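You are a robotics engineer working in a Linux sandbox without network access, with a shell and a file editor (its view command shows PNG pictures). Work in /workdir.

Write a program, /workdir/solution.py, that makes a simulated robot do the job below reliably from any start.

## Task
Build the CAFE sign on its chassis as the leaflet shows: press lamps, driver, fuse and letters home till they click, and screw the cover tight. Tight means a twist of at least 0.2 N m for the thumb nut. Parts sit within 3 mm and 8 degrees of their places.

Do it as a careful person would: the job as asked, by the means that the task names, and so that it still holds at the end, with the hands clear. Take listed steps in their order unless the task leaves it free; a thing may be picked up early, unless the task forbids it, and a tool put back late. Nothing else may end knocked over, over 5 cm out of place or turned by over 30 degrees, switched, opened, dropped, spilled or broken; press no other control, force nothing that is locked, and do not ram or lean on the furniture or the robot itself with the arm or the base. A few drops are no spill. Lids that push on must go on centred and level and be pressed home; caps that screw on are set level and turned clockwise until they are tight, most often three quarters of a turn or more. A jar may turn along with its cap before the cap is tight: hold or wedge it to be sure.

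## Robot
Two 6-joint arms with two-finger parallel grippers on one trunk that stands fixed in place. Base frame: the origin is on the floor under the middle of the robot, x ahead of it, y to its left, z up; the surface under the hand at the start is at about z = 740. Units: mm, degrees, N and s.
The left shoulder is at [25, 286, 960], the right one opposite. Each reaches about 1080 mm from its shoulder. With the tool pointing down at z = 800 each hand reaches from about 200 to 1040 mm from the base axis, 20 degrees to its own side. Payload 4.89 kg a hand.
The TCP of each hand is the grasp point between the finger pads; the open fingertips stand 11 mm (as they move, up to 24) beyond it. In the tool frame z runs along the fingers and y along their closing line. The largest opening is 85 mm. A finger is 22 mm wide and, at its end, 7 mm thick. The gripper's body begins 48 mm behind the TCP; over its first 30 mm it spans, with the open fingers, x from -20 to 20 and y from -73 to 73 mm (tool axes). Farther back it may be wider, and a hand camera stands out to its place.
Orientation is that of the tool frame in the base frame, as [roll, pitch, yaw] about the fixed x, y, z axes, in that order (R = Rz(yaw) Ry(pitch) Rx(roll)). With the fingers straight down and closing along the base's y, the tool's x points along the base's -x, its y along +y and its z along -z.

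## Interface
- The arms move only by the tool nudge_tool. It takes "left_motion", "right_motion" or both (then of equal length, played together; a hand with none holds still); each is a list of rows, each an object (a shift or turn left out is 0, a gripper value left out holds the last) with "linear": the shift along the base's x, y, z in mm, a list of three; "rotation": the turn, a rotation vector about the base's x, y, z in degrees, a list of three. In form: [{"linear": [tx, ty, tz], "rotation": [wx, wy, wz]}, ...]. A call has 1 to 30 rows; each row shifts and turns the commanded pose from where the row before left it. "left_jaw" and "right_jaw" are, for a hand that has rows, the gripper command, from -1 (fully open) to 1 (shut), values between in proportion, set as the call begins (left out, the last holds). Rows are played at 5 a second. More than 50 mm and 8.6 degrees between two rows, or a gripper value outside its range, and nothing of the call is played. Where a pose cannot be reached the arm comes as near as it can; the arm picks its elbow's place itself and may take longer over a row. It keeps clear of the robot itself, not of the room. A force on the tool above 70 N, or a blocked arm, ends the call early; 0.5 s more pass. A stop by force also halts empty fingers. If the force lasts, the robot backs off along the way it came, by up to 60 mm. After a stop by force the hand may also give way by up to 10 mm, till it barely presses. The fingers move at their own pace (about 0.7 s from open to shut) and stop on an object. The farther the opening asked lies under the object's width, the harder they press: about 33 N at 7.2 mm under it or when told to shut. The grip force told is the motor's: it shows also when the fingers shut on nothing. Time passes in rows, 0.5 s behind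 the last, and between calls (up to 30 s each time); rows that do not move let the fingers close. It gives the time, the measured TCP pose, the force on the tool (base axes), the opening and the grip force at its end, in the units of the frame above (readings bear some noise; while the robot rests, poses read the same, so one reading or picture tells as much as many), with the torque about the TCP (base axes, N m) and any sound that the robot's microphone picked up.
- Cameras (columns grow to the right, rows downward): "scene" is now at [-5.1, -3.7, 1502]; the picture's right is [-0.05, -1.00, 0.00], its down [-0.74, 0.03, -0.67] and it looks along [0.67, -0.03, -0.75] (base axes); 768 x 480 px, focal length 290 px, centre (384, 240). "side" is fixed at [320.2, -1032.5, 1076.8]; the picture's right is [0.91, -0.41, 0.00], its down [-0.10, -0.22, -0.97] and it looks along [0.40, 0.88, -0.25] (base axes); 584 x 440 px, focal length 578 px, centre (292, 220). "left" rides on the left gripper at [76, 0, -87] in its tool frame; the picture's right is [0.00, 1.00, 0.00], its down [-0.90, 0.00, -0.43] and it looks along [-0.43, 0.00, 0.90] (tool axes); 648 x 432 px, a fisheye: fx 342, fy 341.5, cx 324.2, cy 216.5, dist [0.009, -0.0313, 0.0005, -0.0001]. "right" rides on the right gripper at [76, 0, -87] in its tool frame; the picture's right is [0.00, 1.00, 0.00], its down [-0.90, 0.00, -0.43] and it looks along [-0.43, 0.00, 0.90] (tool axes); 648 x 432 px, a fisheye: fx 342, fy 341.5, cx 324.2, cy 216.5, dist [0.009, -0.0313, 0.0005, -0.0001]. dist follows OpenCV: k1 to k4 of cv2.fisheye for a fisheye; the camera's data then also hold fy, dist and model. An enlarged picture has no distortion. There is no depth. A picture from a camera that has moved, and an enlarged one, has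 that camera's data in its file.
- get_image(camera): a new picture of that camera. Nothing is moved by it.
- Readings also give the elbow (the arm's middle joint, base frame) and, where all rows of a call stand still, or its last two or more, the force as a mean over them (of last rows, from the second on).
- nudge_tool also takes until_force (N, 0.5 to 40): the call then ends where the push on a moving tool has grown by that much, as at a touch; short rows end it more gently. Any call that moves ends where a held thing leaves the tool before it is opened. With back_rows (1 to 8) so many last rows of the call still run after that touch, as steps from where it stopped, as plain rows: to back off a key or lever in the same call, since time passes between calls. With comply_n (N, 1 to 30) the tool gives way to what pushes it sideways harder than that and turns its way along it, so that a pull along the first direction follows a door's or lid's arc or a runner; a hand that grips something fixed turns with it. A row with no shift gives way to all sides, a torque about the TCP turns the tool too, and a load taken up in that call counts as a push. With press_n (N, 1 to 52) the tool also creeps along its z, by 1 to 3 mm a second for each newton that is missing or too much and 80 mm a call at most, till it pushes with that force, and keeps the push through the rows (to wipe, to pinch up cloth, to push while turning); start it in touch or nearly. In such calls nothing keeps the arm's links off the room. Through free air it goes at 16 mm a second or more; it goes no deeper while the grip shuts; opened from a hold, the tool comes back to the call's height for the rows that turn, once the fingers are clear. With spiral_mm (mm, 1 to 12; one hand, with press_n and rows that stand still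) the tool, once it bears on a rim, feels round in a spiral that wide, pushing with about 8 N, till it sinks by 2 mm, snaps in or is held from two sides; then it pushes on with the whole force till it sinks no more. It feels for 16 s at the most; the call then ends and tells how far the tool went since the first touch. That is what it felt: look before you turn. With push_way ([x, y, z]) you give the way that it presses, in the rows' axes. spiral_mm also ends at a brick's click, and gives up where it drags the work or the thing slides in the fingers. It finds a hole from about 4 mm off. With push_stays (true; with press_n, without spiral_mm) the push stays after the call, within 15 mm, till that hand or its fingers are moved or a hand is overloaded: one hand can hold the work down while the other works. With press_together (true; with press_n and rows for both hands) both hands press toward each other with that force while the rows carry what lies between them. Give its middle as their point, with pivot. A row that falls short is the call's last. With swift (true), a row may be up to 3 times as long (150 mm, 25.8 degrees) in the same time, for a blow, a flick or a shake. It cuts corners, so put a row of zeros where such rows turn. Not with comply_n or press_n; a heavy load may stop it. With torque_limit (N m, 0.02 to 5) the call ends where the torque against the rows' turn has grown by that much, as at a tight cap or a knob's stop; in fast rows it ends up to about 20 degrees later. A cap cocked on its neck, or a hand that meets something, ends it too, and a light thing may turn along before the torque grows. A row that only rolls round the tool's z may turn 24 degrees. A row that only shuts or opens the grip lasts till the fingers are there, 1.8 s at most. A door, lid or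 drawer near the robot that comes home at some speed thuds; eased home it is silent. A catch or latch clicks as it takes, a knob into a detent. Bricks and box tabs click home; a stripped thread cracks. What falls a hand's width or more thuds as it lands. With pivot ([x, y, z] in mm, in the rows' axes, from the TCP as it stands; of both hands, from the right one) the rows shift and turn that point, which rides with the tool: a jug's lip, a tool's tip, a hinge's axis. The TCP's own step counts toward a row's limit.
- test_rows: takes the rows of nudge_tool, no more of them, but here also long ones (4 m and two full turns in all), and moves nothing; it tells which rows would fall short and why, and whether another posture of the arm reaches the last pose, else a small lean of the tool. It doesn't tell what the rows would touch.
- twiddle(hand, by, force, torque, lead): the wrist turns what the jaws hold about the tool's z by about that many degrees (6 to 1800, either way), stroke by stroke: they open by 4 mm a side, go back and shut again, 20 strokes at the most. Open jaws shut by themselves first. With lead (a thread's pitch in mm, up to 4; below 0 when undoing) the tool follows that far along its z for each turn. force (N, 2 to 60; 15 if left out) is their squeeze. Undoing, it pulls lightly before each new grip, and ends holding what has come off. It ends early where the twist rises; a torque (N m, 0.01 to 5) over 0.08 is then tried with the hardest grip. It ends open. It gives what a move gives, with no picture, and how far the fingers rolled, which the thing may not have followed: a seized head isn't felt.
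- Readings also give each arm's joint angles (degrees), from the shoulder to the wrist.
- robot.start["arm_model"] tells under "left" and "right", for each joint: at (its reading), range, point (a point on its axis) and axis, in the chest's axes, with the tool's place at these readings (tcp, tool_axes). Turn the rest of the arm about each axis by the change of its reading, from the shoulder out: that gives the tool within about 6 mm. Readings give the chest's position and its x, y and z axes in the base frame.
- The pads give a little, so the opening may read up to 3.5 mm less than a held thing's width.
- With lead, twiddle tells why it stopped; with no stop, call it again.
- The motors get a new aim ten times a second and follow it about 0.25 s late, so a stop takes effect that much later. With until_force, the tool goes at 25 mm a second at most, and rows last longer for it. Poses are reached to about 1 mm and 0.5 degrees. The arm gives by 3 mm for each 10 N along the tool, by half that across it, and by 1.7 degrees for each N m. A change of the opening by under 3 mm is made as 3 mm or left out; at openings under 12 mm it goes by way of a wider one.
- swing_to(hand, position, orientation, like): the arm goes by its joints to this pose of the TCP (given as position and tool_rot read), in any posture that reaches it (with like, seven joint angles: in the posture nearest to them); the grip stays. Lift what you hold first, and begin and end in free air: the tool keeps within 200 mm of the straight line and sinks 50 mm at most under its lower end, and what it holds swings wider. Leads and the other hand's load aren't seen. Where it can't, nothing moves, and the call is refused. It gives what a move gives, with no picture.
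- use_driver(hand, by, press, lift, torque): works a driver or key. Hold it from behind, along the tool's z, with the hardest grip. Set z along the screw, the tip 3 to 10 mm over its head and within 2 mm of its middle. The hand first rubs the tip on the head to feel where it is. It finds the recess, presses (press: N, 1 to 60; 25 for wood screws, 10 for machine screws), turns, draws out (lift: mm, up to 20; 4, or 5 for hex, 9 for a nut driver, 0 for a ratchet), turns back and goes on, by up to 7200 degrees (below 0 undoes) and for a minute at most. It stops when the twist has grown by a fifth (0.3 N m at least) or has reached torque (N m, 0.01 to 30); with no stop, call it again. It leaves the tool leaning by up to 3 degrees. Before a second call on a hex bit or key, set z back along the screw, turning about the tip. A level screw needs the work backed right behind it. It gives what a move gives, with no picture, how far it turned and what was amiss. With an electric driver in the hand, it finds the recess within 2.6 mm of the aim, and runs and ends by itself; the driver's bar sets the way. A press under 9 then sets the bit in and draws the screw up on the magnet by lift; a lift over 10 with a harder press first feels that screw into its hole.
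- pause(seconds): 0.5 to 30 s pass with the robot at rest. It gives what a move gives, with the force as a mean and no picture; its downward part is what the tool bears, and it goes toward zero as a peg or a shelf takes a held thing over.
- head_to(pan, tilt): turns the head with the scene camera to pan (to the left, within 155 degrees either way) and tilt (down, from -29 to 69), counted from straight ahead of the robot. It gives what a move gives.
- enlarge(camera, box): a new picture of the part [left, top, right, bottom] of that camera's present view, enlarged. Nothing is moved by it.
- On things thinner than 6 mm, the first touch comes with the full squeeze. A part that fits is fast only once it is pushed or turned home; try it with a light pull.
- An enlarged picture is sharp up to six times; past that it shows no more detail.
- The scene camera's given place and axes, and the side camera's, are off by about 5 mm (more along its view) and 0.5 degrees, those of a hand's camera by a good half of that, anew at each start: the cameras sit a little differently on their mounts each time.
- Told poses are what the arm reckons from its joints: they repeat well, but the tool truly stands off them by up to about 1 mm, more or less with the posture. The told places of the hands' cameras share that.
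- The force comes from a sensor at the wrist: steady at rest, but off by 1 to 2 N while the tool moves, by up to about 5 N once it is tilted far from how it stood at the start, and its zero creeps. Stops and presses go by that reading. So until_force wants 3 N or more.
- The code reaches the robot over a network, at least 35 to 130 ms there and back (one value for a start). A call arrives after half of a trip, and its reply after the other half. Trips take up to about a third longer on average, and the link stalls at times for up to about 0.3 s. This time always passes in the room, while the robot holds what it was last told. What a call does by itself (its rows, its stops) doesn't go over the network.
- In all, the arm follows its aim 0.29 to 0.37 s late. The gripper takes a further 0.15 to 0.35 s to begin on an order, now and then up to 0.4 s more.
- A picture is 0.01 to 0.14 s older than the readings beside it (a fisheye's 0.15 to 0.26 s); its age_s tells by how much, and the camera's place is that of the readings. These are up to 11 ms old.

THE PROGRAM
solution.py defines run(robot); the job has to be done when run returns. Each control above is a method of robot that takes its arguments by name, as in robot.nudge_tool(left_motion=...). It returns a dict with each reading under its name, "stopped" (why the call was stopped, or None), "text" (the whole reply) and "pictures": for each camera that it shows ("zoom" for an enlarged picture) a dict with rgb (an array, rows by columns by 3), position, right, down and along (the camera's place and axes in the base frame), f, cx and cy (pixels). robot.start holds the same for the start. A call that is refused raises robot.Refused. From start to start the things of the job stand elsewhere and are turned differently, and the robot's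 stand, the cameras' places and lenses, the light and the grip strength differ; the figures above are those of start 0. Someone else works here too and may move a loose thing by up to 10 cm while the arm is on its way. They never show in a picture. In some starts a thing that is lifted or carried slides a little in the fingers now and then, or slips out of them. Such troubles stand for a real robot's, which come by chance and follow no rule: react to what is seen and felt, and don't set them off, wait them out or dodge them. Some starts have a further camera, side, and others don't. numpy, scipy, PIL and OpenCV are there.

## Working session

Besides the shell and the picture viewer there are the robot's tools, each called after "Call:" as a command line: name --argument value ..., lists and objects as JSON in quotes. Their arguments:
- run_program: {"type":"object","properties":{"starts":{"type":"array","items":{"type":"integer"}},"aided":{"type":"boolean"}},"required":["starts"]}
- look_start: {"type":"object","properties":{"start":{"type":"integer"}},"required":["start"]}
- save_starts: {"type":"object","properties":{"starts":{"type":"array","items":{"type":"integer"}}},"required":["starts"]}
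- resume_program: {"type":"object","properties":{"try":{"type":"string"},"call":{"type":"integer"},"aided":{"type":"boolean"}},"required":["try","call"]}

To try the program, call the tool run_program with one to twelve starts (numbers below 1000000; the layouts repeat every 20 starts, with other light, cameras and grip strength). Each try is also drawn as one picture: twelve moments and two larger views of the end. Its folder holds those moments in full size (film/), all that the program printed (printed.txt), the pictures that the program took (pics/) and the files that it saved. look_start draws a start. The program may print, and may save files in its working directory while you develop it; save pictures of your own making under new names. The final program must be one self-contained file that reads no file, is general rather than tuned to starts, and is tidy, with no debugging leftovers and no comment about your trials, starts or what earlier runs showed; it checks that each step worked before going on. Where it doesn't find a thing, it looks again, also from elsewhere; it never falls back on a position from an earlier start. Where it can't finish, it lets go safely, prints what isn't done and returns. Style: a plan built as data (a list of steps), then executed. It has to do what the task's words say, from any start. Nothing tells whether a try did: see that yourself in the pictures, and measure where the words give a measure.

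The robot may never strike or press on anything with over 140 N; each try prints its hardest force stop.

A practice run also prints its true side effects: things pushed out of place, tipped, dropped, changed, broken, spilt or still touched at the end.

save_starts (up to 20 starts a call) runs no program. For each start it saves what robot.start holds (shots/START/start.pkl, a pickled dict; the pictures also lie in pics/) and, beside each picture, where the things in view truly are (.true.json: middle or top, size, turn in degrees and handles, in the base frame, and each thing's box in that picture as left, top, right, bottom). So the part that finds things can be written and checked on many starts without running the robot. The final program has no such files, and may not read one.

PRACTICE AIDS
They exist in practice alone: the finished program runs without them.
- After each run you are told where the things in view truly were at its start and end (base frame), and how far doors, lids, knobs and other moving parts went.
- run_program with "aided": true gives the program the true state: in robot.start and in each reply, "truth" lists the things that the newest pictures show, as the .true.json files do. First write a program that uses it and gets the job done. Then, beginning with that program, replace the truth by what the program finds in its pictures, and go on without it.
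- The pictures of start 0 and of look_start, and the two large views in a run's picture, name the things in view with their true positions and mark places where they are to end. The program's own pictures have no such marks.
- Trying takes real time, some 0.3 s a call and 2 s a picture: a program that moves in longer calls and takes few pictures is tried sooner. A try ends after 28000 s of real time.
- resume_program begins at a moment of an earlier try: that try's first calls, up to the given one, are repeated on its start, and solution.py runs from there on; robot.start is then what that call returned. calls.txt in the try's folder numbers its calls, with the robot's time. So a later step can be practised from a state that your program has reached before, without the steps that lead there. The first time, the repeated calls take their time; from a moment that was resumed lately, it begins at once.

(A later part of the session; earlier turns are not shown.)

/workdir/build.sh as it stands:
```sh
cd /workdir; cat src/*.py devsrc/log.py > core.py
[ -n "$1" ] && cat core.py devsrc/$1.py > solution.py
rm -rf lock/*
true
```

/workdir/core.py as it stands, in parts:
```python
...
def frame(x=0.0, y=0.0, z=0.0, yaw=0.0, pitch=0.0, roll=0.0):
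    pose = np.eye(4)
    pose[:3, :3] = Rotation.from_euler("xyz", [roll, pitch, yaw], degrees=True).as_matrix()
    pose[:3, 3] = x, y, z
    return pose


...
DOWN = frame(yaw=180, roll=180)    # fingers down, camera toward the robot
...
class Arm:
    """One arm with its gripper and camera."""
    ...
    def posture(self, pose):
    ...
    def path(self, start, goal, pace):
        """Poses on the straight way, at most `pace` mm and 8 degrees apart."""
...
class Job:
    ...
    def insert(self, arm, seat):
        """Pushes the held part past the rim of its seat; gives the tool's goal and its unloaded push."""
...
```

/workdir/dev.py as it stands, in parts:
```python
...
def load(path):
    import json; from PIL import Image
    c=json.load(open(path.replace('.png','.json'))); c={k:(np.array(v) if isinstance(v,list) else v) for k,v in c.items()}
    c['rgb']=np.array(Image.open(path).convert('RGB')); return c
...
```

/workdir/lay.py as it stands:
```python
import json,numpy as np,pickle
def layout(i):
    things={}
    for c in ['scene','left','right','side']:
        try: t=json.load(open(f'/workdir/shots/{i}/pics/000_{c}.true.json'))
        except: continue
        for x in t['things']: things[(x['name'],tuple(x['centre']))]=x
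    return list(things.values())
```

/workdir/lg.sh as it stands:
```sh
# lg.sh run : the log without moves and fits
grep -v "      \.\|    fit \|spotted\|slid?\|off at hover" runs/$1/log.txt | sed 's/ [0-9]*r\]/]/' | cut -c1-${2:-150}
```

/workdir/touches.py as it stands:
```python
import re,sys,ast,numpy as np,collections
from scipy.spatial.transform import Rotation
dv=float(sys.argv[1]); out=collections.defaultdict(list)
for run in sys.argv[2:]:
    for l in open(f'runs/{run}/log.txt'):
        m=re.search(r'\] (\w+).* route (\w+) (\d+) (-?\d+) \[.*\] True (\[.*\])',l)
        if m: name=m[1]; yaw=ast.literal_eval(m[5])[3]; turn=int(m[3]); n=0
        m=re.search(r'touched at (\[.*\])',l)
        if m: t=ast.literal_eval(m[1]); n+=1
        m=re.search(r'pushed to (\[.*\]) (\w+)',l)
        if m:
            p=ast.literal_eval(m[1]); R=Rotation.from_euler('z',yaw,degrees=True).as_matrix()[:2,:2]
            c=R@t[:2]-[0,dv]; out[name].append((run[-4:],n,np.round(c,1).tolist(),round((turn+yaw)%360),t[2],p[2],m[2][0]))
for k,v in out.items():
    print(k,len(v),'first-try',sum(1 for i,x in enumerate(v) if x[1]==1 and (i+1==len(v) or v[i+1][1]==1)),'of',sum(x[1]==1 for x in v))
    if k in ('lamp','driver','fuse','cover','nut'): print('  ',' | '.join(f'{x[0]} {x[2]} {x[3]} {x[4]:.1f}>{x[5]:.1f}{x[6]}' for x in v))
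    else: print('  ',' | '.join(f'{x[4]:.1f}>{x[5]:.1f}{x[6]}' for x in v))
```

```bash
cd /workdir; sh lg.sh 013_start103 130 | head -150; python3 touches.py 1 013_start101 013_start103 013_start105 013_start102
```

```text
[7 6s] survey [820.05, -1.41, 740.0, -83.79, 0.0, 0.0] 0.91 wall 668.0 [[975.3, -104.0, 740.0, 2.98, 22.0, 0.0]] [('cover', 642, 2
[16 25s] calibrated left [816.71, 1.79, 740.0, -83.6, 0.0, 0.0] [-0.3, -3.31, -0.58, 0.05, 0.09, -0.15] 0.86 0.89
[26 45s] calibrated right [814.27, 3.45, 740.0, -83.16, 0.0, 0.0] [-0.35, -1.04, -3.17, -0.01, -0.02, -0.34] 0.82 0.89
[26 45s] survey [814.82, 3.48, 740.0, -83.34, 0.0, 0.0] 0.9 wall 674.0 [[975.08, -164.0, 740.0, 3.55, 22.0, 0.0]] [('cover', 633, 
[26 45s] lamp 1 route left 180 0 [660.35, 2.37, 740.0, 162.25, 0.0, 0.0] True [-108.0, 30.0, 26.5, -180.0, 0.0, 0.0] 3.0
[41 74s]   touched at [0.54, -0.49, 9.55, 0.14, 0.17, -0.12]
[45 82s]   pushed to [1.44, -0.78, 1.46, 0.23, 0.17, -0.32] True
[47 82s]   SEATED lamp [1.37, -0.94, 1.33, 0.33, 0.3, -0.32]
[51 85s] DONE lamp 1
[51 85s] lamp 2 route left 0 0 [647.87, 199.27, 740.0, 23.96, 0.0, 0.0] True [-36.0, 30.0, 26.5, 0.0, 0.0, 0.0] 3.1
[65 106s]   touched at [-0.26, -0.09, 7.54, -0.18, -0.04, -0.01]
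[69 113s]   pushed to [-0.19, 0.75, 0.95, -0.18, -0.04, 0.19] True
[71 113s]   SEATED lamp [-0.18, 0.97, 1.21, -0.2, -0.09, 0.09]
[75 116s] DONE lamp 2
[75 116s] lamp 3 route right 0 0 [690.41, 133.52, 740.0, 94.26, 0.0, 0.0] True [36.0, 30.0, 26.5, 180.0, 0.0, 0.0] 4.0
[89 140s]   touched at [-0.88, -0.35, 8.68, 0.15, 0.09, 0.18]
[93 147s]   pushed to [-0.99, -0.63, 1.88, 0.15, 0.19, -0.12] True
[95 147s]   SEATED lamp [-0.82, -0.88, 1.85, -0.03, 0.04, 0.01]
[99 150s] DONE lamp 3
[99 150s] lamp 4 route left 270 0 [612.82, 376.91, 740.0, 120.13, 0.0, 0.0] False [674.0, 0.0, 740.0, 45.0, 0.0, 0.0] 5.2
[112 173s] lamp 4 route right 0 0 [673.63, -0.33, 740.0, 45.0, 0.0, 0.0] True [108.0, 30.0, 26.5, 180.0, 0.0, 0.0] 3.2
[128 198s]   touched at [-0.17, -0.32, 8.42, 0.11, -0.13, 0.07]
[130 203s]   pushed to [-0.17, -0.32, 8.42, 0.11, -0.13, 0.07] False
[136 208s]   touched at [0.3, 0.03, 9.36, -0.26, 0.34, -0.26]
[138 212s]   pushed to [0.17, -0.04, 8.16, -0.16, -0.06, -0.26] False
[144 217s]   touched at [0.12, 0.4, 10.03, 0.03, -0.03, 0.03]
[146 222s]   pushed to [-0.09, 0.32, 8.83, 0.03, -0.03, 0.03] False
[147 229s]   felt [-8.57, 4.97, 8.34, -0.05, 0.17, -0.37] False
[153 234s]   touched at [-0.33, 0.45, 9.02, -0.04, 0.02, -0.31]
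[154 237s]   pushed to [-0.36, 0.25, 8.82, 0.06, 0.02, -0.31] False
[155 244s]   felt [-4.91, 7.54, 8.53, -0.14, 0.22, -0.31] False
[162 251s]   touched at [-0.15, -0.3, 9.2, 0.21, 0.03, 0.3]
[164 255s]   pushed to [-0.17, -0.4, 9.1, 0.21, 0.03, 0.3] False
[165 263s]   felt [-3.28, 5.75, 8.4, -0.07, 0.43, -0.1] False
[171 268s]   touched at [-0.15, -0.03, 8.45, 0.09, -0.04, -0.22]
[173 273s]   pushed to [-0.06, 0.02, 8.45, -0.01, -0.24, -0.12] False
[174 280s]   felt [-4.85, 5.99, 7.96, 0.4, 0.26, -0.41] False
[176 282s] TROUBLE the lamp does not go into its seat
[188 296s] survey [815.72, 6.14, 740.0, -82.74, 0.0, 0.0] 0.8 wall 674.0 [[970.88, -98.0, 740.0, 3.58, 22.0, 0.0]] [('cover', 633,
[188 296s] lamp 4 route right 0 0 [672.19, -0.43, 740.0, 44.39, 0.0, 0.0] True [108.0, 30.0, 26.5, 180.0, 0.0, 0.0] 3.2
[202 320s]   touched at [0.47, 0.43, 9.08, -0.26, -0.42, -0.24]
[203 323s]   pushed to [0.44, 0.31, 8.39, 0.04, -0.42, -0.04] False
[208 327s]   touched at [0.06, 0.46, 10.03, -0.06, -0.32, -0.2]
[209 331s]   pushed to [-0.2, -0.23, 9.53, 0.13, -0.42, 0.0] False
[215 336s]   touched at [-0.38, 0.51, 8.57, -0.28, 0.3, -0.07]
[217 340s]   pushed to [-0.36, 0.46, 8.65, -0.08, 0.0, -0.17] False
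[218 348s]   felt [-3.59, -1.36, 1.37, 0.02, 0.1, -0.17] True
[220 348s]   SEATED lamp [-4.95, -0.74, 1.74, -0.17, 0.04, -0.1]
[224 351s] DONE lamp 4
[224 351s] driver route left 0 0 [559.17, 118.9, 740.0, 40.83, 0.0, 0.0] True [-16.0, -42.0, 22.0, 0.0, 0.0, 0.0] 3.1
[240 376s]   touched at [-0.06, -0.1, 5.92, -0.1, 0.03, -0.08]
[241 379s]   pushed to [0.0, 0.0, 5.92, -0.1, -0.07, -0.08] False
[246 384s]   touched at [-0.03, -0.07, 6.36, 0.24, 0.07, 0.12]
[247 387s]   pushed to [0.02, 0.03, 6.27, 0.14, -0.03, 0.32] False
[252 391s]   touched at [0.12, 0.22, 7.49, -0.22, -0.11, 0.03]
[253 394s]   pushed to [0.12, 0.22, 7.49, -0.22, -0.11, 0.03] False
[254 398s]   felt [0.56, 0.89, 0.3, -0.12, -0.31, 0.23] True
[256 398s]   SEATED driver [1.47, 0.77, -0.88, 0.01, -0.81, 0.55]
[260 400s] DONE driver
[260 400s] fuse route right 0 0 [773.09, -467.16, 740.0, -0.0, 0.0, 0.0] True [29.0, -42.0, 22.0, 180.0, 0.0, 0.0] 4.2
[275 424s]   touched at [-1.24, -0.71, 7.51, 0.01, 0.27, -0.16]
[279 430s]   pushed to [-1.09, -0.74, -0.79, -0.09, 0.37, -0.36] True
[281 430s]   SEATED fuse [-0.54, -1.07, -0.46, -0.13, 0.48, -0.2]
[285 433s] DONE fuse
[285 433s] collar 1 route left 0 0 [781.25, 405.14, 740.0, 44.48, 0.0, 0.0] True [-108.0, 30.0, 22.0, 0.0, 0.0, 0.0] 0.4
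[301 459s]   touched at [0.04, 0.36, 3.62, 0.05, -0.15, 0.06]
[302 461s]   pushed to [-0.17, 0.74, -0.08, -0.05, -0.25, -0.04] False
[304 461s]   SEATED collar [-0.15, 0.55, -0.01, 0.0, -0.31, 0.09]
[308 464s] DONE collar 1
[308 464s] collar 2 route left 270 0 [850.98, 254.87, 740.0, 52.08, 0.0, 0.0] True [-36.0, 30.0, 22.0, 90.0, 0.0, 0.0] 1.2
[322 482s]   touched at [0.25, -0.22, 0.46, -0.09, 0.15, -0.1]
[323 484s]   pushed to [0.25, -0.28, 0.35, -0.09, 0.15, -0.2] False
[325 484s]   SEATED collar [0.17, -0.47, 0.08, -0.21, 0.18, -0.1]
[329 488s] DONE collar 2
[329 488s] collar 3 route left 0 0 [766.09, 216.56, 740.0, -2.39, 0.0, 0.0] True [36.0, 30.0, 22.0, 0.0, 0.0, 0.0] 3.5
[343 508s]   touched at [-0.35, 0.72, 0.82, -0.11, -0.12, -0.17]
[346 512s]   pushed to [-0.22, 0.68, 0.62, -0.02, -0.22, 0.13] False
[347 512s]   sign not where expected 0.48
[348 512s]   SEATED collar [0.23, 0.28, -0.17, 0.12, -0.18, 0.1]
[352 516s] DONE collar 3
[352 516s] collar 4 route left 270 0 [671.92, 258.6, 740.0, 60.57, 0.0, 0.0] False [658.0, 0.0, 740.0, 45.0, 0.0, 0.0] 3.1
[354 519s] TROUBLE the collar is gone from its place
[359 522s] survey [815.88, 7.04, 740.0, -82.58, 0.0, 0.0] 0.75 wall 674.0 [[970.68, -97.0, 740.0, 3.53, 22.0, 0.0]] [('cover', 633
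[359 522s] collar 4 route left 270 -20 [977.4, 203.09, 740.0, 33.95, 0.0, 0.0] False [658.0, 0.0, 740.0, 45.0, 0.0, 0.0] 7.7
[370 546s] collar 4 route right 0 0 [658.12, -0.24, 740.0, 45.07, 0.0, 0.0] True [108.0, 30.0, 22.0, 180.0, 0.0, 0.0] 0.5
[378 560s] TROUBLE the fingers missed the collar
[384 565s] survey [815.97, 7.04, 740.0, -82.58, 0.0, 0.0] 0.75 wall 674.0 [[971.1, -98.0, 740.0, 3.57, 22.0, -0.0]] [('cover', 633
[384 565s] collar 4 route right 0 0 [678.42, 77.67, 740.0, 46.08, 0.0, 0.0] True [108.0, 30.0, 22.0, 180.0, 0.0, 0.0] 0.5
[398 588s]   touched at [-0.25, -0.36, 0.2, 0.09, 0.12, -0.26]
[399 590s]   pushed to [-0.47, -0.44, 0.0, 0.09, 0.12, -0.26] False
[401 590s]   SEATED collar [-0.34, -0.43, -0.09, 0.2, -0.26, -0.37]
[405 593s] DONE collar 4
[405 593s] letter C route right 180 0 [830.54, -246.51, 740.0, -137.66, 0.0, 0.0] False [658.0, 0.0, 740.0, -135.0, 0.0, 0.0] 5.1
[416 614s] letter C route left 90 0 [658.31, 0.08, 740.0, -134.8, 0.0, 0.0] True [-108.0, 30.0, 44.0, 0.0, 0.0, 0.0] 3.0
[432 638s]   touched at [-0.13, 0.28, 1.15, 0.09, -0.35, 0.22]
[436 644s]   pushed to [-0.08, 0.31, -0.35, 0.09, -0.25, 0.32] True
[438 644s]   SEATED letter C [-0.32, 0.27, -0.53, 0.15, -0.34, 0.36]
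[442 646s] DONE letter C
[442 646s] letter A route left 180 0 [663.75, -140.01, 740.0, -179.45, 0.0, 0.0] True [-36.0, 30.0, 44.0, 0.0, 0.0, 0.0] 3.8
[456 666s]   touched at [0.01, -0.16, 2.16, 0.01, 0.09, -0.02]
[460 672s]   pushed to [-0.17, 0.17, 0.76, 0.01, 0.09, 0.38] True
[462 672s]   SEATED letter A [-0.18, 0.28, 0.42, 0.04, 0.01, 0.25]
[466 674s] DONE letter A
[466 674s] letter F route right 0 0 [594.51, -261.13, 740.0, 1.61, 0.0, 0.0] True [36.0, 30.0, 44.0, 0.0, 0.0, 0.0] 3.8
[481 698s]   touched at [-0.1, 0.28, 1.18, 0.08, 0.06, 0.07]
[485 704s]   pushed to [0.23, -0.21, -0.12, 0.08, 0.06, 0.17] True
[487 704s]   SEATED letter F [0.39, 0.06, -0.8, 0.08, 0.21, 0.13]
[491 707s] DONE letter F
[491 707s] letter E route right 0 0 [772.09, -357.02, 740.0, -71.6, 0.0, 0.0] True [108.0, 30.0, 44.0, 0.0, 0.0, 0.0] 3.8
[506 727s]   touched at [-0.27, 0.09, 1.19, -0.17, -0.02, 0.02]
[510 733s]   pushed to [0.33, 0.59, -0.12, -0.17, -0.13, 0.32] True
[512 733s]   SEATED letter E [0.37, 0.1, -0.33, -0.21, -0.08, 0.33]
[516 735s] DONE letter E
[516 735s] cover route left 180 0 [633.34, 284.92, 740.0, 149.39, 0.0, 0.0] True [0.0, -42.0, 22.0, -180.0, 0.0, 0.0] 2.7
[533 762s]   touched at [-0.12, -0.25, 0.65, -0.04, 0.11, 0.28]
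[537 767s]   pushed to [-0.17, 0.16, 0.65, -0.04, 0.11, 0.28] False
[539 767s]   SEATED cover [-0.73, -0.18, -0.28, -0.16, 0.25, 0.17]
[543 770s] DONE cover
[543 770s] nut 1 route right 0 0 [724.35, -201.08, 740.0, -0.07, 0.0, 0.0] True [-52.0, -42.0, 50.0, 120.0, 0.0, 0.0] 1.5
[556 792s]   touched at [0.11, -0.23, 13.08, 0.23, 0.06, 0.02]
[557 794s]   pushed to [0.25, -0.21, 13.08, 0.23, 0.06, 0.02] False
[563 799s]   touched at [-0.38, 0.58, 12.22, -0.21, -0.09, 0.21]
[564 801s]   pushed to [-0.3, 0.52, 12.22, -0.11, -0.09, 0.21] False
[570 806s]   touched at [0.4, -0.06, 12.54, -0.22, 0.13, 0.07]
[571 808s]   pushed to [0.46, 0.01, 12.44, -0.22, 0.13, 0.07] False
[572 812s]   felt [-1.85, 0.08, 2.84, -0.02, 0.03, 0.17] False
[576 982s]   tight after 2159.0
[579 985s]   TORQUE [(np.float64(-1.2), 0.27), (np.float64(-2.3), 0.32)]
[583 988s] DONE nut 1
[583 988s] nut 2 route right 0 0 [701.3, -335.69, 740.0, 9.94, 0.0, 0.0] True [52.0, -42.0, 50.0, 90.0, 0.0, 0.0] 1.5
[595 1003s]   touched at [0.31, 0.48, 13.53, 0.15, -0.07, 0.21]
[596 1005s]   pushed to [0.41, 0.41, 13.42, 0.15, -0.07, 0.11] False
[601 1009s]   touched at [0.33, -0.5, 12.71, 0.12, -0.06, -0.15]
[602 1011s]   pushed to [0.43, -0.52, 12.71, 0.12, -0.06, -0.15] False
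[607 1015s]   touched at [-0.58, 0.47, 13.49, -0.31, 0.23, 0.12]
[609 1018s]   pushed to [-0.58, 0.47, 13.49, -0.31, 0.23, 0.12] False
[610 1023s]   felt [-3.09, 0.06, 4.08, -0.31, -0.27, 0.02] False
[614 1193s]   tight after 2203.0
[619 1198s]   TORQUE [(np.float64(-1.2), 0.17), (np.float64(-2.5), 0.27), (np.float64(-4.1), 0.29), (np.float64(-5.4), 0.41)]
[622 1201s]   sign not where expected 0.39
[623 1201s] DONE nut 2
lamp 28 first-try 7 of 14
   t101 [0.3, -1.1] 180 8.2>8.0F | t101 [0.4, -0.8] 180 9.6>1.6T | t101 [-0.4, -0.6] 180 10.4>9.5F | t101 [0.5, -1.4] 180 9.5>1.8T | t101 [-0.3, -1.2] 180 9.1>8.1F | t101 [0.2, -0.4] 180 7.4>1.0T | t101 [0.7, -1.0] 180 8.7>8.7F | t101 [-0.0, -1.1] 180 8.2>8.2F | t101 [-0.5, -1.1] 180 8.9>8.9F | t103 [-0.5, -0.5] 0 9.6>1.5T | t103 [-0.3, -1.1] 0 7.5>0.9T | t103 [0.9, -0.7] 180 8.7>1.9T | t103 [0.2, -0.7] 180 8.4>8.4F | t103 [-0.3, -1.0] 180 9.4>8.2F | t103 [-0.1, -1.4] 180 10.0>8.8F | t103 [0.3, -1.5] 180 9.0>8.8F | t103 [0.2, -0.7] 180 9.2>9.1F | t103 [0.2, -1.0] 180 8.4>8.4F | t103 [-0.5, -1.4] 180 9.1>8.4F | t103 [-0.1, -1.5] 180 10.0>9.5F | t103 [0.4, -1.5] 180 8.6>8.7F | t105 [-1.3, -0.4] 0 8.3>0.5T | t105 [0.6, -0.8] 180 9.3>1.4T | t105 [-0.1, -1.3] 180 8.6>0.8T | t105 [1.1, -1.1] 180 8.1>0.1T | t102 [0.1, -0.8] 0 9.4>9.3F | t102 [0.5, -1.1] 0 8.5>8.5F | t102 [0.4, -1.6] 0 9.7>9.6F
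driver 6 first-try 1 of 3
   t101 [0.2, -1.1] 180 6.8>6.8F | t101 [-0.4, -0.7] 180 1.9>0.5T | t103 [-0.1, -1.1] 0 5.9>5.9F | t103 [-0.0, -1.1] 0 6.4>6.3F | t103 [0.1, -0.8] 0 7.5>7.5F | t105 [-0.2, -0.5] 180 0.8>-0.5T
fuse 4 first-try 2 of 3
   t101 [-0.0, -1.0] 180 8.4>8.3F | t101 [-0.7, -0.6] 180 8.4>-1.0T | t103 [1.2, -0.3] 180 7.5>-0.8T | t105 [-0.7, -1.0] 0 7.8>-1.3T
collar 14 first-try 10 of 12
   5.8>5.4F | 5.1>1.2F | 0.5>0.3F | 0.2>0.2F | 4.1>4.0F | 4.2>1.1F | 3.6>-0.1F | 0.5>0.3F | 0.8>0.6F | 0.2>0.0F | 2.4>-0.2F | 0.3>0.3F | 1.3>1.0F | 0.8>0.8F
letter 12 first-try 12 of 12
   1.5>0.0T | 1.2>-0.1T | 2.9>1.0T | 2.8>1.0T | 1.1>-0.3T | 2.2>0.8T | 1.2>-0.1T | 1.2>-0.1T | 1.6>-0.1T | 1.5>1.3F | 1.7>0.3T | 1.9>0.5T
cover 2 first-try 2 of 2
   t101 [-0.1, -0.9] 180 -0.3>-0.4F | t103 [0.1, -0.8] 0 0.7>0.7F
nut 8 first-try 2 of 4
   t101 [-0.4, -0.2] 270 12.8>4.6F | t101 [-0.3, -1.1] 270 1.7>1.6F | t103 [0.1, -0.8] 120 13.1>13.1F | t103 [-0.3, -1.6] 120 12.2>12.2F | t103 [-0.1, -0.6] 120 12.5>12.4F | t103 [-0.5, -0.7] 90 13.5>13.4F | t103 [0.5, -0.7] 90 12.7>12.7F | t103 [-0.5, -1.6] 90 13.5>13.5F
```

```bash
cd /workdir; cat dv.py dev.py | head -60; echo ----; cat t8.py; echo ----; cat t10.py; echo ----; cat t11.py; echo ---; cat t12.py; echo ---; cat t9.py
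```

```text
import glob,json,pickle,time,sys
from core import *
from dev import load
from lay import layout
from PIL import Image
I=np.eye(4)
def zooms(run): return sorted(glob.glob(f'/workdir/runs/{run}/pics/*zoom.png'))
def own(kind): return [(s,I) for s in kind.solids]
def toolof(view): # tool pose from told camera
    C=np.eye(4); C[:3,:3]=np.array([[0,1,0],[-.9033,0,-.429],[-.429,0,.9033]]).T; C[:3,3]=[76.5,0,-86.6]
    return view.told@inverse(C)
def hand(tool,w): return [(s,tool) for s in hand_solids(w)[3:]]
def draw(view,items,screens=(),reach=1.0,img=None):
    im=np.ascontiguousarray(view.rgb.clip(0,255).astype(np.uint8)) if img is None else img
    for body,pose,scr in items:
        p,_,_=outline_of(view,body,pose,scr,1.5)
        for u in view.project(p): cv2.circle(im,(int(round(u[0]*16)),int(round(u[1]*16))),12,(255,0,255),-1,cv2.LINE_AA,4)
    return im
def save(ims,cols,scale=1,out='/workdir/v/a.png'):
    ims=[cv2.resize(np.asarray(i).clip(0,255).astype(np.uint8),None,fx=scale,fy=scale,interpolation=cv2.INTER_AREA) for i in ims]
    w=max(i.shape[1] for i in ims);h=max(i.shape[0] for i in ims)
    W=Image.new('RGB',(w*cols,h*((len(ims)+cols-1)//cols)))
    for j,i in enumerate(ims): W.paste(Image.fromarray(i),((j%cols)*w,(j//cols)*h))
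    W.save(out)
def six(T): return np.round(np.r_[T[:3,3],Rotation.from_matrix(T[:3,:3]).as_euler('xyz',degrees=True)[::-1]],2)
def calib(views,pose,body,reaches=(6,3,1.5,.8,.6),w=85):
    mount=I; guess=pose
    for reach in reaches:
        for v in views: v.pose=v.told@mount
        E=[trace(v,body,pose,reach,hand(toolof(v),w),2.0) for v in views]
        c=solve(lambda c:np.concatenate([e.errors(guess@frame(c[0],c[1],0,c[2]),e.view.told@frame(*c[3:])) for e in E]),[10,10,3,3,3,3,.4,.4,.4],reach/5)
        pose=guess@frame(c[0],c[1],0,c[2]); mount=frame(*c[3:])
    for v in views: v.pose=v.told@mount
    return pose,mount,E
import numpy as np, pickle
from scipy.spatial.transform import Rotation as Rot
def Rof(rpy): return Rot.from_euler('xyz',rpy,degrees=True).as_matrix()
DOWN=np.diag([-1.,1,-1])
def Rz(a): return Rot.from_euler('z',a,degrees=True).as_matrix()
def Ry(a): return Rot.from_euler('y',a,degrees=True).as_matrix()
def Rx(a): return Rot.from_euler('x',a,degrees=True).as_matrix()
class D:
    def __init__(s,robot):
        s.r=robot; s.last=robot.start; s.n=0
        if 'left_position' not in s.last: s.last=robot.pause(seconds=0.5)
        s.cmd={h:s.pose(h) for h in ('left','right')}
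    def pose(s,h): return np.array(s.last[h+'_position']),Rof(s.last[h+'_tool_rot'])
    def show(s,h,tag=''):
        l=s.last
        print(tag,'t',l['clock'],l[h+'_position'],l[h+'_tool_rot'],'F',l[h+'_ft_force'],'T',l[h+'_ft_torque'],'w',l[h+'_gripper_width'],l[h+'_gripper_force'],'stop',l['stopped'],{k:v for k,v in l.items() if not k.startswith(('left_','right_','chest','head','pictures','text','clock','stopped','truth','left joints','right joints','stops so'))})
    def rows(s,h,rows,jaw=None,**k):
        a={h+'_motion':rows}
        if jaw is not None: a[h+'_jaw']=jaw
        s.last=s.r.nudge_tool(**a,**k)
        if s.last['stopped'] or k: s.cmd[h]=s.pose(h)
        else:
            p,R=s.cmd[h]
            for r in rows: p=p+r.get('linear',np.zeros(3)); R=Rot.from_rotvec(r.get('rotation',np.zeros(3)),degrees=True).as_matrix()@R
            s.cmd[h]=(p,R)
        return s.last
----
from an import *
stats=collections.defaultdict(list); P=[]
for s in CHASSIS.solids[8:]:
    if s.colour=='white': s.traced=True
for run in ('013_start101','013_start103','013_start105'):
    R=[r for r in records(run) if r['tag']=='sign' and len(r['seated'])<=6]
    for r in R:
        v=view(r); S=sign_solids(r)
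        pose,q=refine(v,CHASSIS.solids[:1],r['pose'],[4,4,1.2,1.5,.3,.3],(2.5,1.2,.8),screens(r)+[(s,r['pose']) for s in S[1:] if s.z1>s.z0],2.0)
        residuals(v,S,pose,screens(r),1.5,1.0,stats,'sign'); P.append([*six(pose)[[2,4,5]],q])
g=collections.defaultdict(list)
for k,x in stats.items():
    if 8<=k[1]<20: g[(('pad','clip-','clip+')[(k[1]-8)%3],)+k[3:]]+=x
    elif k[1]<8: g[(str(k[1]),)+k[3:]]+=x
report(g,60); print(np.round(np.mean(P,0),2),np.round(np.std(P,0),2))
----
from an import *
Q=collections.defaultdict(list)
for run in ('013_start101','013_start103','013_start105'):
    for r in records(run):
        if r['tag']=='sign': s=r
        if r['tag'].startswith('free'):
            S=sign_solids(s); sign,q=refine(view(s),CHASSIS.solids[:1],s['pose'],[4,4,1.2,1.5,.3,.3],(2.5,1.2,.8),screens(s)+[(x,s['pose']) for x in S[1:] if x.z1>x.z0],2.0)
            k=KN[r['tag'][5:]]; v=view(r); scr=screens(r)+[(x,r['sign']) for x in CHASSIS.solids[1:] if x.z1>x.z0+5]
            nm=k.name.split()[0]
            pose,q=refine(v,k.solids,r['pose'],[2,2,.5,2 if k.period else .001,.2,.2],(1.5,.8,.6),scr,1.0)
            rel=inverse(sign)@pose; d=rel[:3,3]-r['seat'][:3,3]; Q[nm].append([*d,*(inverse(r['tool'])[:3,:3]@sign[:3,:3]@d)[:2],q])
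for k,x in Q.items(): print(k,len(x),np.round(np.median(x,0),2),np.round(np.std(x,0),2))
----
from an import *
D=[]
for run in ('013_start101','013_start103','013_start105'):
    prev=None
    for r in records(run):
        if r['tag']=='sign': s=r; continue
        free=r['tag'].startswith('free'); k=KN[r['tag'][5:] if free else r['tag']]
        if k not in (LAMP,DRIVER,NUT,FUSE,COVER): continue
        S=sign_solids(s)
        try: sign,q=refine(view(s),CHASSIS.solids[:1],s['pose'],[4,4,1.2,1.5,.3,.3],(2.5,1.2,.8),screens(s)+[(x,s['pose']) for x in S[1:] if x.z1>x.z0],2.0)
        except Trouble: continue
        r['sign']=sign; r['run']=run; r['free']=free; r['kind']=k.name; r['first']=r['n']==s['n']; r['seated']=None
        if free and prev is not None and k is not NUT: prev['at_seat']=r['seat']
        prev=r; D.append(r)
pickle.dump(D,open('parts.pkl','wb'))
---
from an import *
D=pickle.load(open('parts.pkl','rb'))
for r in D:
    if r['kind']=='nut' and not r['first']:
        v=view(r); scr=[(s,r['tool']) for s in hand_solids(round(r['w'])+4)[3:]]
        p,q=refine(v,NUT.solids,r['pose'],[5,5,5,5,.1,.1],(2,1,.6,.6),scr,1.0)
        print(r['run'],r['free'],np.round((inverse(r['sign'])@p)[:3,3],2),np.round((inverse(r['tool'])@p)[:3,3],2),np.round((inverse(r['tool'])@r['pose'])[:3,3],2),round(q,2),r['w'])
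stats=collections.defaultdict(list)
for r in D:
    if r['kind'] in('lamp',) and (r['free'] or 'at_seat' in r):
        k=KN[r['kind']]; seat=r['seat'] if r['free'] else r['at_seat']; v=view(r); pose=r['sign']@seat
        if (inverse(pose)@r['tool'])[0,0]>0: pose=pose@frame(yaw=180)
        scr=[(s,r['tool']) for s in hand_solids(round(r['w'])+4)[3:]]+[(x,r['sign']) for x in CHASSIS.solids[1:] if x.z1>x.z0+5]
        residuals(v,k.solids,pose,scr,2,1.0,stats,(r['kind'],r['free']))
report(stats)
---
from an import *
job=dev_load('runs/013_start102/'+sorted(f for f in os.listdir('runs/013_start102') if f.startswith('state'))[0],None)
arm=job.arms[1]; v=View(load('runs/013_start102/pics/115_zoom.png'),arm.mount); tool=toolof(v)
P=frame(664,-345,740,12)
m=job.flatten(arm,v,P,168,1.26,hand(tool,38))
print(m.hunches(LAMP,6)); t=m.match(LAMP,P[:2,3],17); print(t.score,six(t.pose))
c=m.cells(np.array([657,-347,753.])).astype(int)
for p in ('white','green','lemon','table'): print(p,np.round(m.like(p)[c[1],c[0]-16:c[0]+17:2],1))
b=balanced(v,job.bench.room.ground,v.covered([])); print(b[305,300:352:4].round())
```

```bash
cd /workdir; grep -h "spiral\|al_mm" runs/013_start10*/log.txt | cut -c1-420; grep -n -B6 -A6 "held thing left" runs/013_start101/log.txt | cut -c1-260
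```

```text
[154 221s 363r]       . l 2 [0.0, 0.0, 0.0] {'ess_n': 22, 'al_mm': 3} -> [749.5, 32.5, 794.6] [179.8, 0.1, 116.8] F [0.2, -0.3, 2.7] T [0.05, 0.04, -0.01] w 24.0 stopped in row 2 (left hand): it sank and bears again, or is held from {'the left tool went since the first touch': [-1.9, 1.4, -7.2], 'heard': 'snap'}
[58 101s 132r]       . l 2 [0.0, 0.0, 0.0] {'ess_n': 22, 'al_mm': 3} -> [820.1, 5.6, 793.5] [179.9, -0.6, 90.3] F [0.2, -0.5, 4.7] T [-0.03, 0.02, -0.02] w 23.8 stopped in row 2 (left hand): it sank and bears again, or is held from {'the left tool went since the first touch': [1.2, 2.0, -7.3], 'heard': 'snap'}
[147 229s 341r]       . r 2 [0.0, 0.0, 0.0] {'ess_n': 22, 'al_mm': 3} -> [853.1, -105.0, 800.1] [-179.8, -3.2, -83.7] F [3.1, -1.5, 8.7] T [-0.06, -0.17, 0.01] w 24.0  {'the right tool went since the first touch': [-4.1, -8.6, -0.5]}
[155 244s 377r]       . r 2 [0.0, 0.0, 0.0] {'ess_n': 22, 'al_mm': 3} -> [850.4, -101.0, 800.0] [-179.8, -3.4, -83.8] F [1.9, -2.5, 6.2] T [-0.12, -0.15, 0.0] w 24.0  {'the right tool went since the first touch': [-6.7, -5.4, -0.5]}
[165 263s 415r]       . r 2 [0.0, 0.0, 0.0] {'ess_n': 22, 'al_mm': 3} -> [852.9, -98.0, 799.6] [180.0, -3.8, -83.5] F [0.4, -4.1, 9.3] T [-0.16, -0.1, -0.02] w 24.0  {'the right tool went since the first touch': [-5.9, -3.7, -0.5]}
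[174 280s 448r]       . r 2 [0.0, 0.0, 0.0] {'ess_n': 22, 'al_mm': 3} -> [853.3, -99.2, 799.6] [-179.7, -3.8, -83.0] F [1.8, -5.0, 9.2] T [-0.08, 0.0, -0.01] w 24.0  {'the right tool went since the first touch': [-5.7, -5.1, -0.4]}
[218 348s 564r]       . r 2 [0.0, 0.0, 0.0] {'ess_n': 22, 'al_mm': 3} -> [861.0, -95.7, 792.4] [180.0, -2.8, -83.0] F [-0.3, 1.2, 4.9] T [-0.04, -0.01, 0.02] w 24.0 stopped in row 2 (right hand): it sank and bears again, or is held fro {'the right tool went since the first touch': [2.3, -2.9, -7.2], 'heard': 'snap'}
[254 398s 654r]       . l 2 [0.0, 0.0, 0.0] {'ess_n': 20, 'al_mm': 3} -> [774.4, 16.3, 789.5] [179.9, 0.0, 96.8] F [1.3, -0.8, 1.9] T [0.08, 0.09, 0.02] w 25.9 stopped in row 2 (left hand): it sank and bears again, or is held from {'the left tool went since the first touch': [0.7, -0.6, -6.9], 'heard': 'snap'}
[572 812s 1418r]       . r 2 [0.0, 0.0, 0.0] {'ess_n': 8, 'al_mm': 3} -> [767.3, 50.5, 824.4] [179.6, 0.0, -142.4] F [-0.4, 0.8, 2.1] T [-0.04, -0.11, 0.06] w 25.7 stopped in row 2 (right hand): it sank and bears again, or is held fro {'the right tool went since the first touch': [-1.9, -1.7, -9.3]}
[610 1023s 1770r]       . r 2 [0.0, 0.0, 0.0] {'ess_n': 8, 'al_mm': 3} -> [778.3, -51.1, 824.0] [179.9, 0.3, -172.6] F [-0.5, 0.1, 1.3] T [-0.02, -0.18, 0.02] w 25.9 stopped in row 2 (right hand): it sank and bears again, or is held fro {'the right tool went since the first touch': [-2.6, -0.7, -9.3]}
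464-[357 499s 827r]       . r 14 [512.0, -32.4, -317.5] {'t_jaw': -0.6} -> [892.3, -411.6, 832.3] [179.8, -0.2, -112.6] F [0.3, 0.3, 0.1] T [-0.06, 0.02, 0.01] w 68.9  
465-[358 499s 830r]   spotted letter C [892.81, -413.22, 740.0, -113.44, 0.0, 0.0] 0.7 expected [891.93, -411.98, 740.0, -112.63, 0.0, 0.0]
466-[359 501s 830r]       . r 1 [0.5, -1.6, -36.4] {} -> [893.4, -413.7, 796.7] [-179.7, 0.0, -113.6] F [0.4, 0.0, 0.0] T [0.01, 0.04, -0.01] w 68.9  
467-[360 503s 832r]       . r 6 [-0.6, 0.5, -28.3] {'force': 5.0} -> [892.4, -412.4, 768.2] [-180.0, 0.4, -113.1] F [-0.2, 0.0, -0.5] T [0.0, -0.05, 0.01] w 68.4  
468-[361 505s 834r]       . r 1 [0.0, 0.0, 0.0] {'t_jaw': 1.0} -> [892.4, -412.5, 767.8] [-180.0, 0.5, -113.1] F [-0.3, -0.6, -0.7] T [0.07, -0.07, 0.0] w 53.9  
469-[362 506s 835r]       . r 3 [0.0, 0.0, 76.2] {} -> [891.7, -413.0, 843.7] [-180.0, 0.4, -113.1] F [-0.6, -0.5, -0.3] T [0.08, -0.11, -0.01] w 53.9  
470:[363 509s 838r]       . r 17 [-46.5, 251.3, 0.1] {} -> [860.8, -242.2, 844.0] [179.8, -0.1, 157.9] F [0.3, -1.1, -0.8] T [0.18, 0.01, 0.0] w 11.7 stopped in row 12 (right hand): the held thing left the tool; the comm 
471-[363 509s 838r] TROUBLE the part slipped out of the fingers
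472-[364 513s 841r]       . r 14 [-480.8, -137.8, 306.0] {} -> [380.1, -379.3, 1149.9] [-179.9, 0.2, 179.9] F [-0.2, -0.5, -0.5] T [0.08, -0.05, 0.0] w 0.0  
473-[368 513s 851r] survey [825.47, -50.39, 740.0, 116.6, 0.0, 0.0] 0.79 wall 624.0 [[1031.76, -74.0, 740.0, 1.29, 22.0, 0.0]] [('cover', 675, 301, 110, 0.88), ('letter C', 872, -274, -170, 0.8), ('letter A', 665, -460, 129, 0.79), ('letter F', 612, -197, -41,
474-[368 513s 851r] letter C route right 180 0 [871.98, -274.03, 740.0, -169.57, 0.0, 0.0] True [-108.0, 30.0, 44.0, 0.0, 0.0, 0.0] 3.3
475-[369 520s 855r]       . r 14 [491.9, 105.3, -317.3] {'t_jaw': -0.6} -> [871.2, -273.8, 832.4] [179.8, -0.2, -169.6] F [-0.4, 0.2, -0.6] T [-0.03, -0.07, 0.0] w 68.4  
476-[370 520s 857r]   spotted letter C [873.29, -274.42, 740.0, -169.51, 0.0, 0.0] 0.78 expected [871.98, -274.03, 740.0, -169.57, 0.0, 0.0]
```

```bash
cd /workdir; sh build.sh; cat > /tmp/a.py <<'E'
import sys; sys.path.insert(0,'/workdir')
from dv import *
st=pickle.load(open('shots/3/start.pkl','rb')); L,R=[Arm(None,h,st) for h in ('left','right')]
print(R.base,L.base)
for a,p in ((R,(858,-100,801,-83)),(L,(858,-100,801,-83)),(L,(820,5,801,90)),(R,(778,-51,824,0))):
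    q=a.posture(frame(*p)@DOWN); print(a.side,p,q.spare,q.roll)
print(st['arm_model']['right'])
E
python3 /tmp/a.py; sed -n '/^\[128 /,/^\[156 /p' runs/013_start103/log.txt | cut -c1-200
```

```text
[  59.9 -420.1  960. ] [ 59.9 419.9 960. ]
right (858, -100, 801, -83) 63.022779545206504 -95.88955414163948
left (858, -100, 801, -83) -30.104968664589705 -58.00621032107069
left (820, 5, 801, 90) 56.92088085706769 109.72612109307602
right (778, -51, 824, 0) 112.76927405854053 -17.64971829703351
{'at': [7.22, 6.81, 0.0, 98.1, 104.92, 90.0, 7.19], 'range': [[-170.0, 170.0], [-95.0, 112.0], [0.0, 0.0], [2.0, 164.0], [-66.0, 273.0], [-170.0, 170.0], [-175.0, 175.0]], 'point': [[60.0, -420.0, 0.0], [42.7, -283.1, 0.0], [42.7, -283.1, 0.0], [109.2, -406.7, 422.0], [484.9, -359.1, 321.1], [469.0, -233.1, 321.1], [568.2, -220.5, 221.1]], 'axis': [[0.0, 0.0, 1.0], [-0.1257, 0.9921, 0.0], [0.0, 0.0, 0.0], [-0.1257, 0.9921, 0.0], [0.1257, -0.9921, 0.0], [-0.9921, -0.1257, -0.0001], [0.0001, 0.0001, -1.0]], 'slides': [False, False, False, False, False, False, False], 'tcp': [568.2, -220.5, 79.1], 'tool_axes': [[-1.0, -0.0005, -0.0001], [-0.0005, 1.0, 0.0001], [0.0001, 0.0001, -1.0]]}
[128 198s 273r]       . r 11 [-0.2, 0.2, -15.1] {'force': 3.5} -> [857.6, -97.4, 801.0] [179.8, 0.1, -83.4] F [-0.3, 0.4, 1.1] T [-0.06, -0.05, 0.01] w 24.0 stopped in row 7 (right hand): the force on
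[128 198s 273r]   touched at [-0.17, -0.32, 8.42, 0.11, -0.13, 0.07]
[129 202s 278r]       . r 18 [0.0, 0.0, -17.0] {'force': 22} -> [857.6, -97.4, 801.0] [179.8, 0.1, -83.4] F [-1.1, -0.1, 3.1] T [-0.02, -0.05, 0.0] w 24.0 stopped in row 16 (right hand): the force on 
[130 203s 279r]       . r 1 [0.0, 0.0, 0.5] {} -> [857.6, -97.4, 801.0] [179.8, 0.1, -83.4] F [-0.2, 0.1, 0.7] T [-0.02, -0.07, 0.01] w 24.0  
[130 203s 279r]   pushed to [-0.17, -0.32, 8.42, 0.11, -0.13, 0.07] False
[131 204s 280r]       . r 1 [0.0, 0.0, 7.6] {} -> [857.8, -97.6, 808.0] [179.8, 0.1, -83.4] F [-0.6, 0.3, -0.7] T [-0.06, -0.1, -0.02] w 24.0  
[132 204s 282r]     fit sign # 38 [0.13, 0.02, 0.19, 0.11, 0.18, -0.16] q 0.71 [813.84, 5.58, 740.19, -83.2, 0.18, -0.16]
[133 204s 285r]     fit lamp # 39 [0.08, 0.32, 0.34, 0.04, -0.12, -0.0] q 0.7 
[133 204s 285r]   off at hover [-0.23, 0.08, 15.16, 0.04, -0.26, 0.04]
[134 205s 286r]       . r 1 [-0.0, 0.4, -2.2] {} -> [857.4, -97.0, 806.8] [179.8, 0.0, -83.4] F [-0.5, -0.6, 0.1] T [-0.12, -0.07, 0.0] w 24.0  
[135 206s 288r]       . r 1 [0.4, -0.2, -1.0] {} -> [857.6, -96.8, 805.3] [-179.9, -0.5, -83.7] F [0.7, 0.9, -0.5] T [-0.15, 0.08, 0.0] w 24.0  
[136 208s 291r]       . r 10 [0.2, -0.4, -14.0] {'force': 3.5} -> [857.6, -96.8, 802.2] [-179.9, -0.5, -83.7] F [-0.3, -0.1, 0.4] T [-0.01, -0.01, 0.01] w 24.0 stopped in row 6 (right hand): the force
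[136 208s 291r]   touched at [0.3, 0.03, 9.36, -0.26, 0.34, -0.26]
[137 211s 297r]       . r 18 [0.0, 0.0, -18.0] {'force': 22} -> [857.7, -97.0, 801.1] [-179.9, -0.2, -83.6] F [-0.6, -0.7, 2.1] T [-0.02, 0.01, 0.01] w 24.0 stopped in row 15 (right hand): the force o
[138 212s 300r]       . r 1 [0.0, 0.0, 0.5] {} -> [857.7, -97.1, 801.0] [-179.9, -0.1, -83.6] F [-0.1, 0.1, -0.3] T [-0.03, -0.04, 0.0] w 24.0  
[138 212s 300r]   pushed to [0.17, -0.04, 8.16, -0.16, -0.06, -0.26] False
[139 213s 301r]       . r 1 [0.0, 0.0, 7.8] {} -> [857.7, -97.2, 808.5] [-179.9, -0.1, -83.6] F [-0.1, 0.4, -0.9] T [-0.07, -0.03, 0.0] w 24.0  
[140 213s 305r]     fit sign # 40 [-0.01, 0.01, 0.31, -0.03, 0.15, -0.16] q 0.69 [813.84, 5.58, 740.31, -83.23, 0.15, -0.16]
[141 213s 308r]   slid? 0.6 0.74
[141 213s 308r]     fit lamp # 41 [-0.05, -0.42, 1.15, 0.18, -2.84, -0.02] q 0.74 
[141 213s 308r]   off at hover [0.03, -0.47, 16.65, 0.06, -2.93, -0.3]
[142 214s 311r]       . r 1 [-0.5, 1.3, -3.7] {} -> [857.5, -95.9, 805.6] [179.8, -3.0, -83.6] F [-0.3, -0.3, 0.5] T [0.03, -0.06, 0.01] w 24.0  
[143 215s 313r]       . r 1 [-0.3, -0.0, -0.8] {} -> [856.9, -95.8, 804.8] [179.8, -3.0, -83.6] F [0.0, -0.3, 0.3] T [-0.01, -0.04, 0.0] w 24.0  
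[144 217s 316r]       . r 10 [0.3, -0.1, -14.5] {'force': 3.5} -> [856.8, -95.9, 801.8] [179.8, -3.0, -83.6] F [-0.1, 0.0, 1.2] T [-0.03, -0.02, 0.01] w 24.0 stopped in row 5 (right hand): the force o
[144 217s 316r]   touched at [0.12, 0.4, 10.03, 0.03, -0.03, 0.03]
[145 221s 324r]       . r 19 [0.0, 0.0, -18.6] {'force': 22} -> [856.9, -96.2, 800.5] [179.8, -2.9, -83.6] F [-0.5, -0.1, 2.9] T [0.0, -0.04, 0.01] w 24.0 stopped in row 15 (right hand): the force on 
[146 222s 326r]       . r 1 [0.0, 0.0, 0.5] {} -> [856.9, -96.1, 800.6] [179.8, -3.0, -83.6] F [0.1, 0.0, 0.5] T [-0.01, -0.01, 0.01] w 24.0  
[146 222s 326r]   pushed to [-0.09, 0.32, 8.83, 0.03, -0.03, 0.03] False
[147 229s 341r]       . r 2 [0.0, 0.0, 0.0] {'ess_n': 22, 'al_mm': 3} -> [853.1, -105.0, 800.1] [-179.8, -3.2, -83.7] F [3.1, -1.5, 8.7] T [-0.06, -0.17, 0.01] w 24.0  {'the right tool went since the 
[147 229s 341r]   felt [-8.57, 4.97, 8.34, -0.05, 0.17, -0.37] False
[148 230s 344r]       . r 1 [0.0, 0.0, 7.7] {} -> [850.5, -103.9, 803.6] [179.7, -3.2, -83.6] F [0.2, 0.1, -0.5] T [-0.03, 0.03, 0.0] w 24.0  
[149 230s 346r]       . r 1 [2.6, -1.1, 4.2] {} -> [853.7, -104.9, 808.0] [-179.9, -3.2, -83.7] F [-0.5, 0.4, -0.2] T [-0.07, -0.08, 0.0] w 24.0  
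[150 230s 349r]     fit sign # 42 [-0.71, 0.15, 0.11, 0.1, 0.15, -0.09] q 0.79 [813.91, 6.3, 740.11, -83.13, 0.15, -0.09]
[151 230s 351r]     fit lamp # 43 [0.21, 0.05, 0.13, 0.11, -0.16, 0.0] q 0.71 
[151 230s 351r]   off at hover [-9.07, 4.78, 16.54, -0.04, 0.02, -0.21]
[152 232s 354r]       . r 3 [3.7, 9.6, -3.5] {} -> [856.9, -95.7, 804.8] [-179.9, -3.3, -83.7] F [0.3, -1.3, 0.8] T [-0.04, 0.07, 0.01] w 24.0  
[153 234s 357r]       . r 10 [0.5, 0.4, -14.8] {'force': 3.5} -> [856.9, -95.7, 800.5] [-179.8, -3.2, -83.7] F [0.3, -0.8, 1.3] T [-0.02, 0.0, 0.01] w 24.0 stopped in row 5 (right hand): the force on 
[153 234s 357r]   touched at [-0.33, 0.45, 9.02, -0.04, 0.02, -0.31]
[154 237s 363r]       . r 18 [0.0, 0.0, -17.6] {'force': 22} -> [857.1, -95.7, 800.3] [-179.8, -3.2, -83.6] F [-0.7, -1.1, 3.3] T [0.02, 0.02, 0.02] w 24.0 stopped in row 14 (right hand): the force on
[154 237s 363r]   pushed to [-0.36, 0.25, 8.82, 0.06, 0.02, -0.31] False
[155 244s 377r]       . r 2 [0.0, 0.0, 0.0] {'ess_n': 22, 'al_mm': 3} -> [850.4, -101.0, 800.0] [-179.8, -3.4, -83.8] F [1.9, -2.5, 6.2] T [-0.12, -0.15, 0.0] w 24.0  {'the right tool went since the f
[155 244s 377r]   felt [-4.91, 7.54, 8.53, -0.14, 0.22, -0.31] False
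[156 245s 380r]       . r 1 [0.0, 0.0, 7.5] {} -> [848.8, -100.2, 803.4] [-179.9, -3.0, -83.7] F [-0.5, 0.0, 0.6] T [-0.01, -0.08, 0.0] w 24.0  
```

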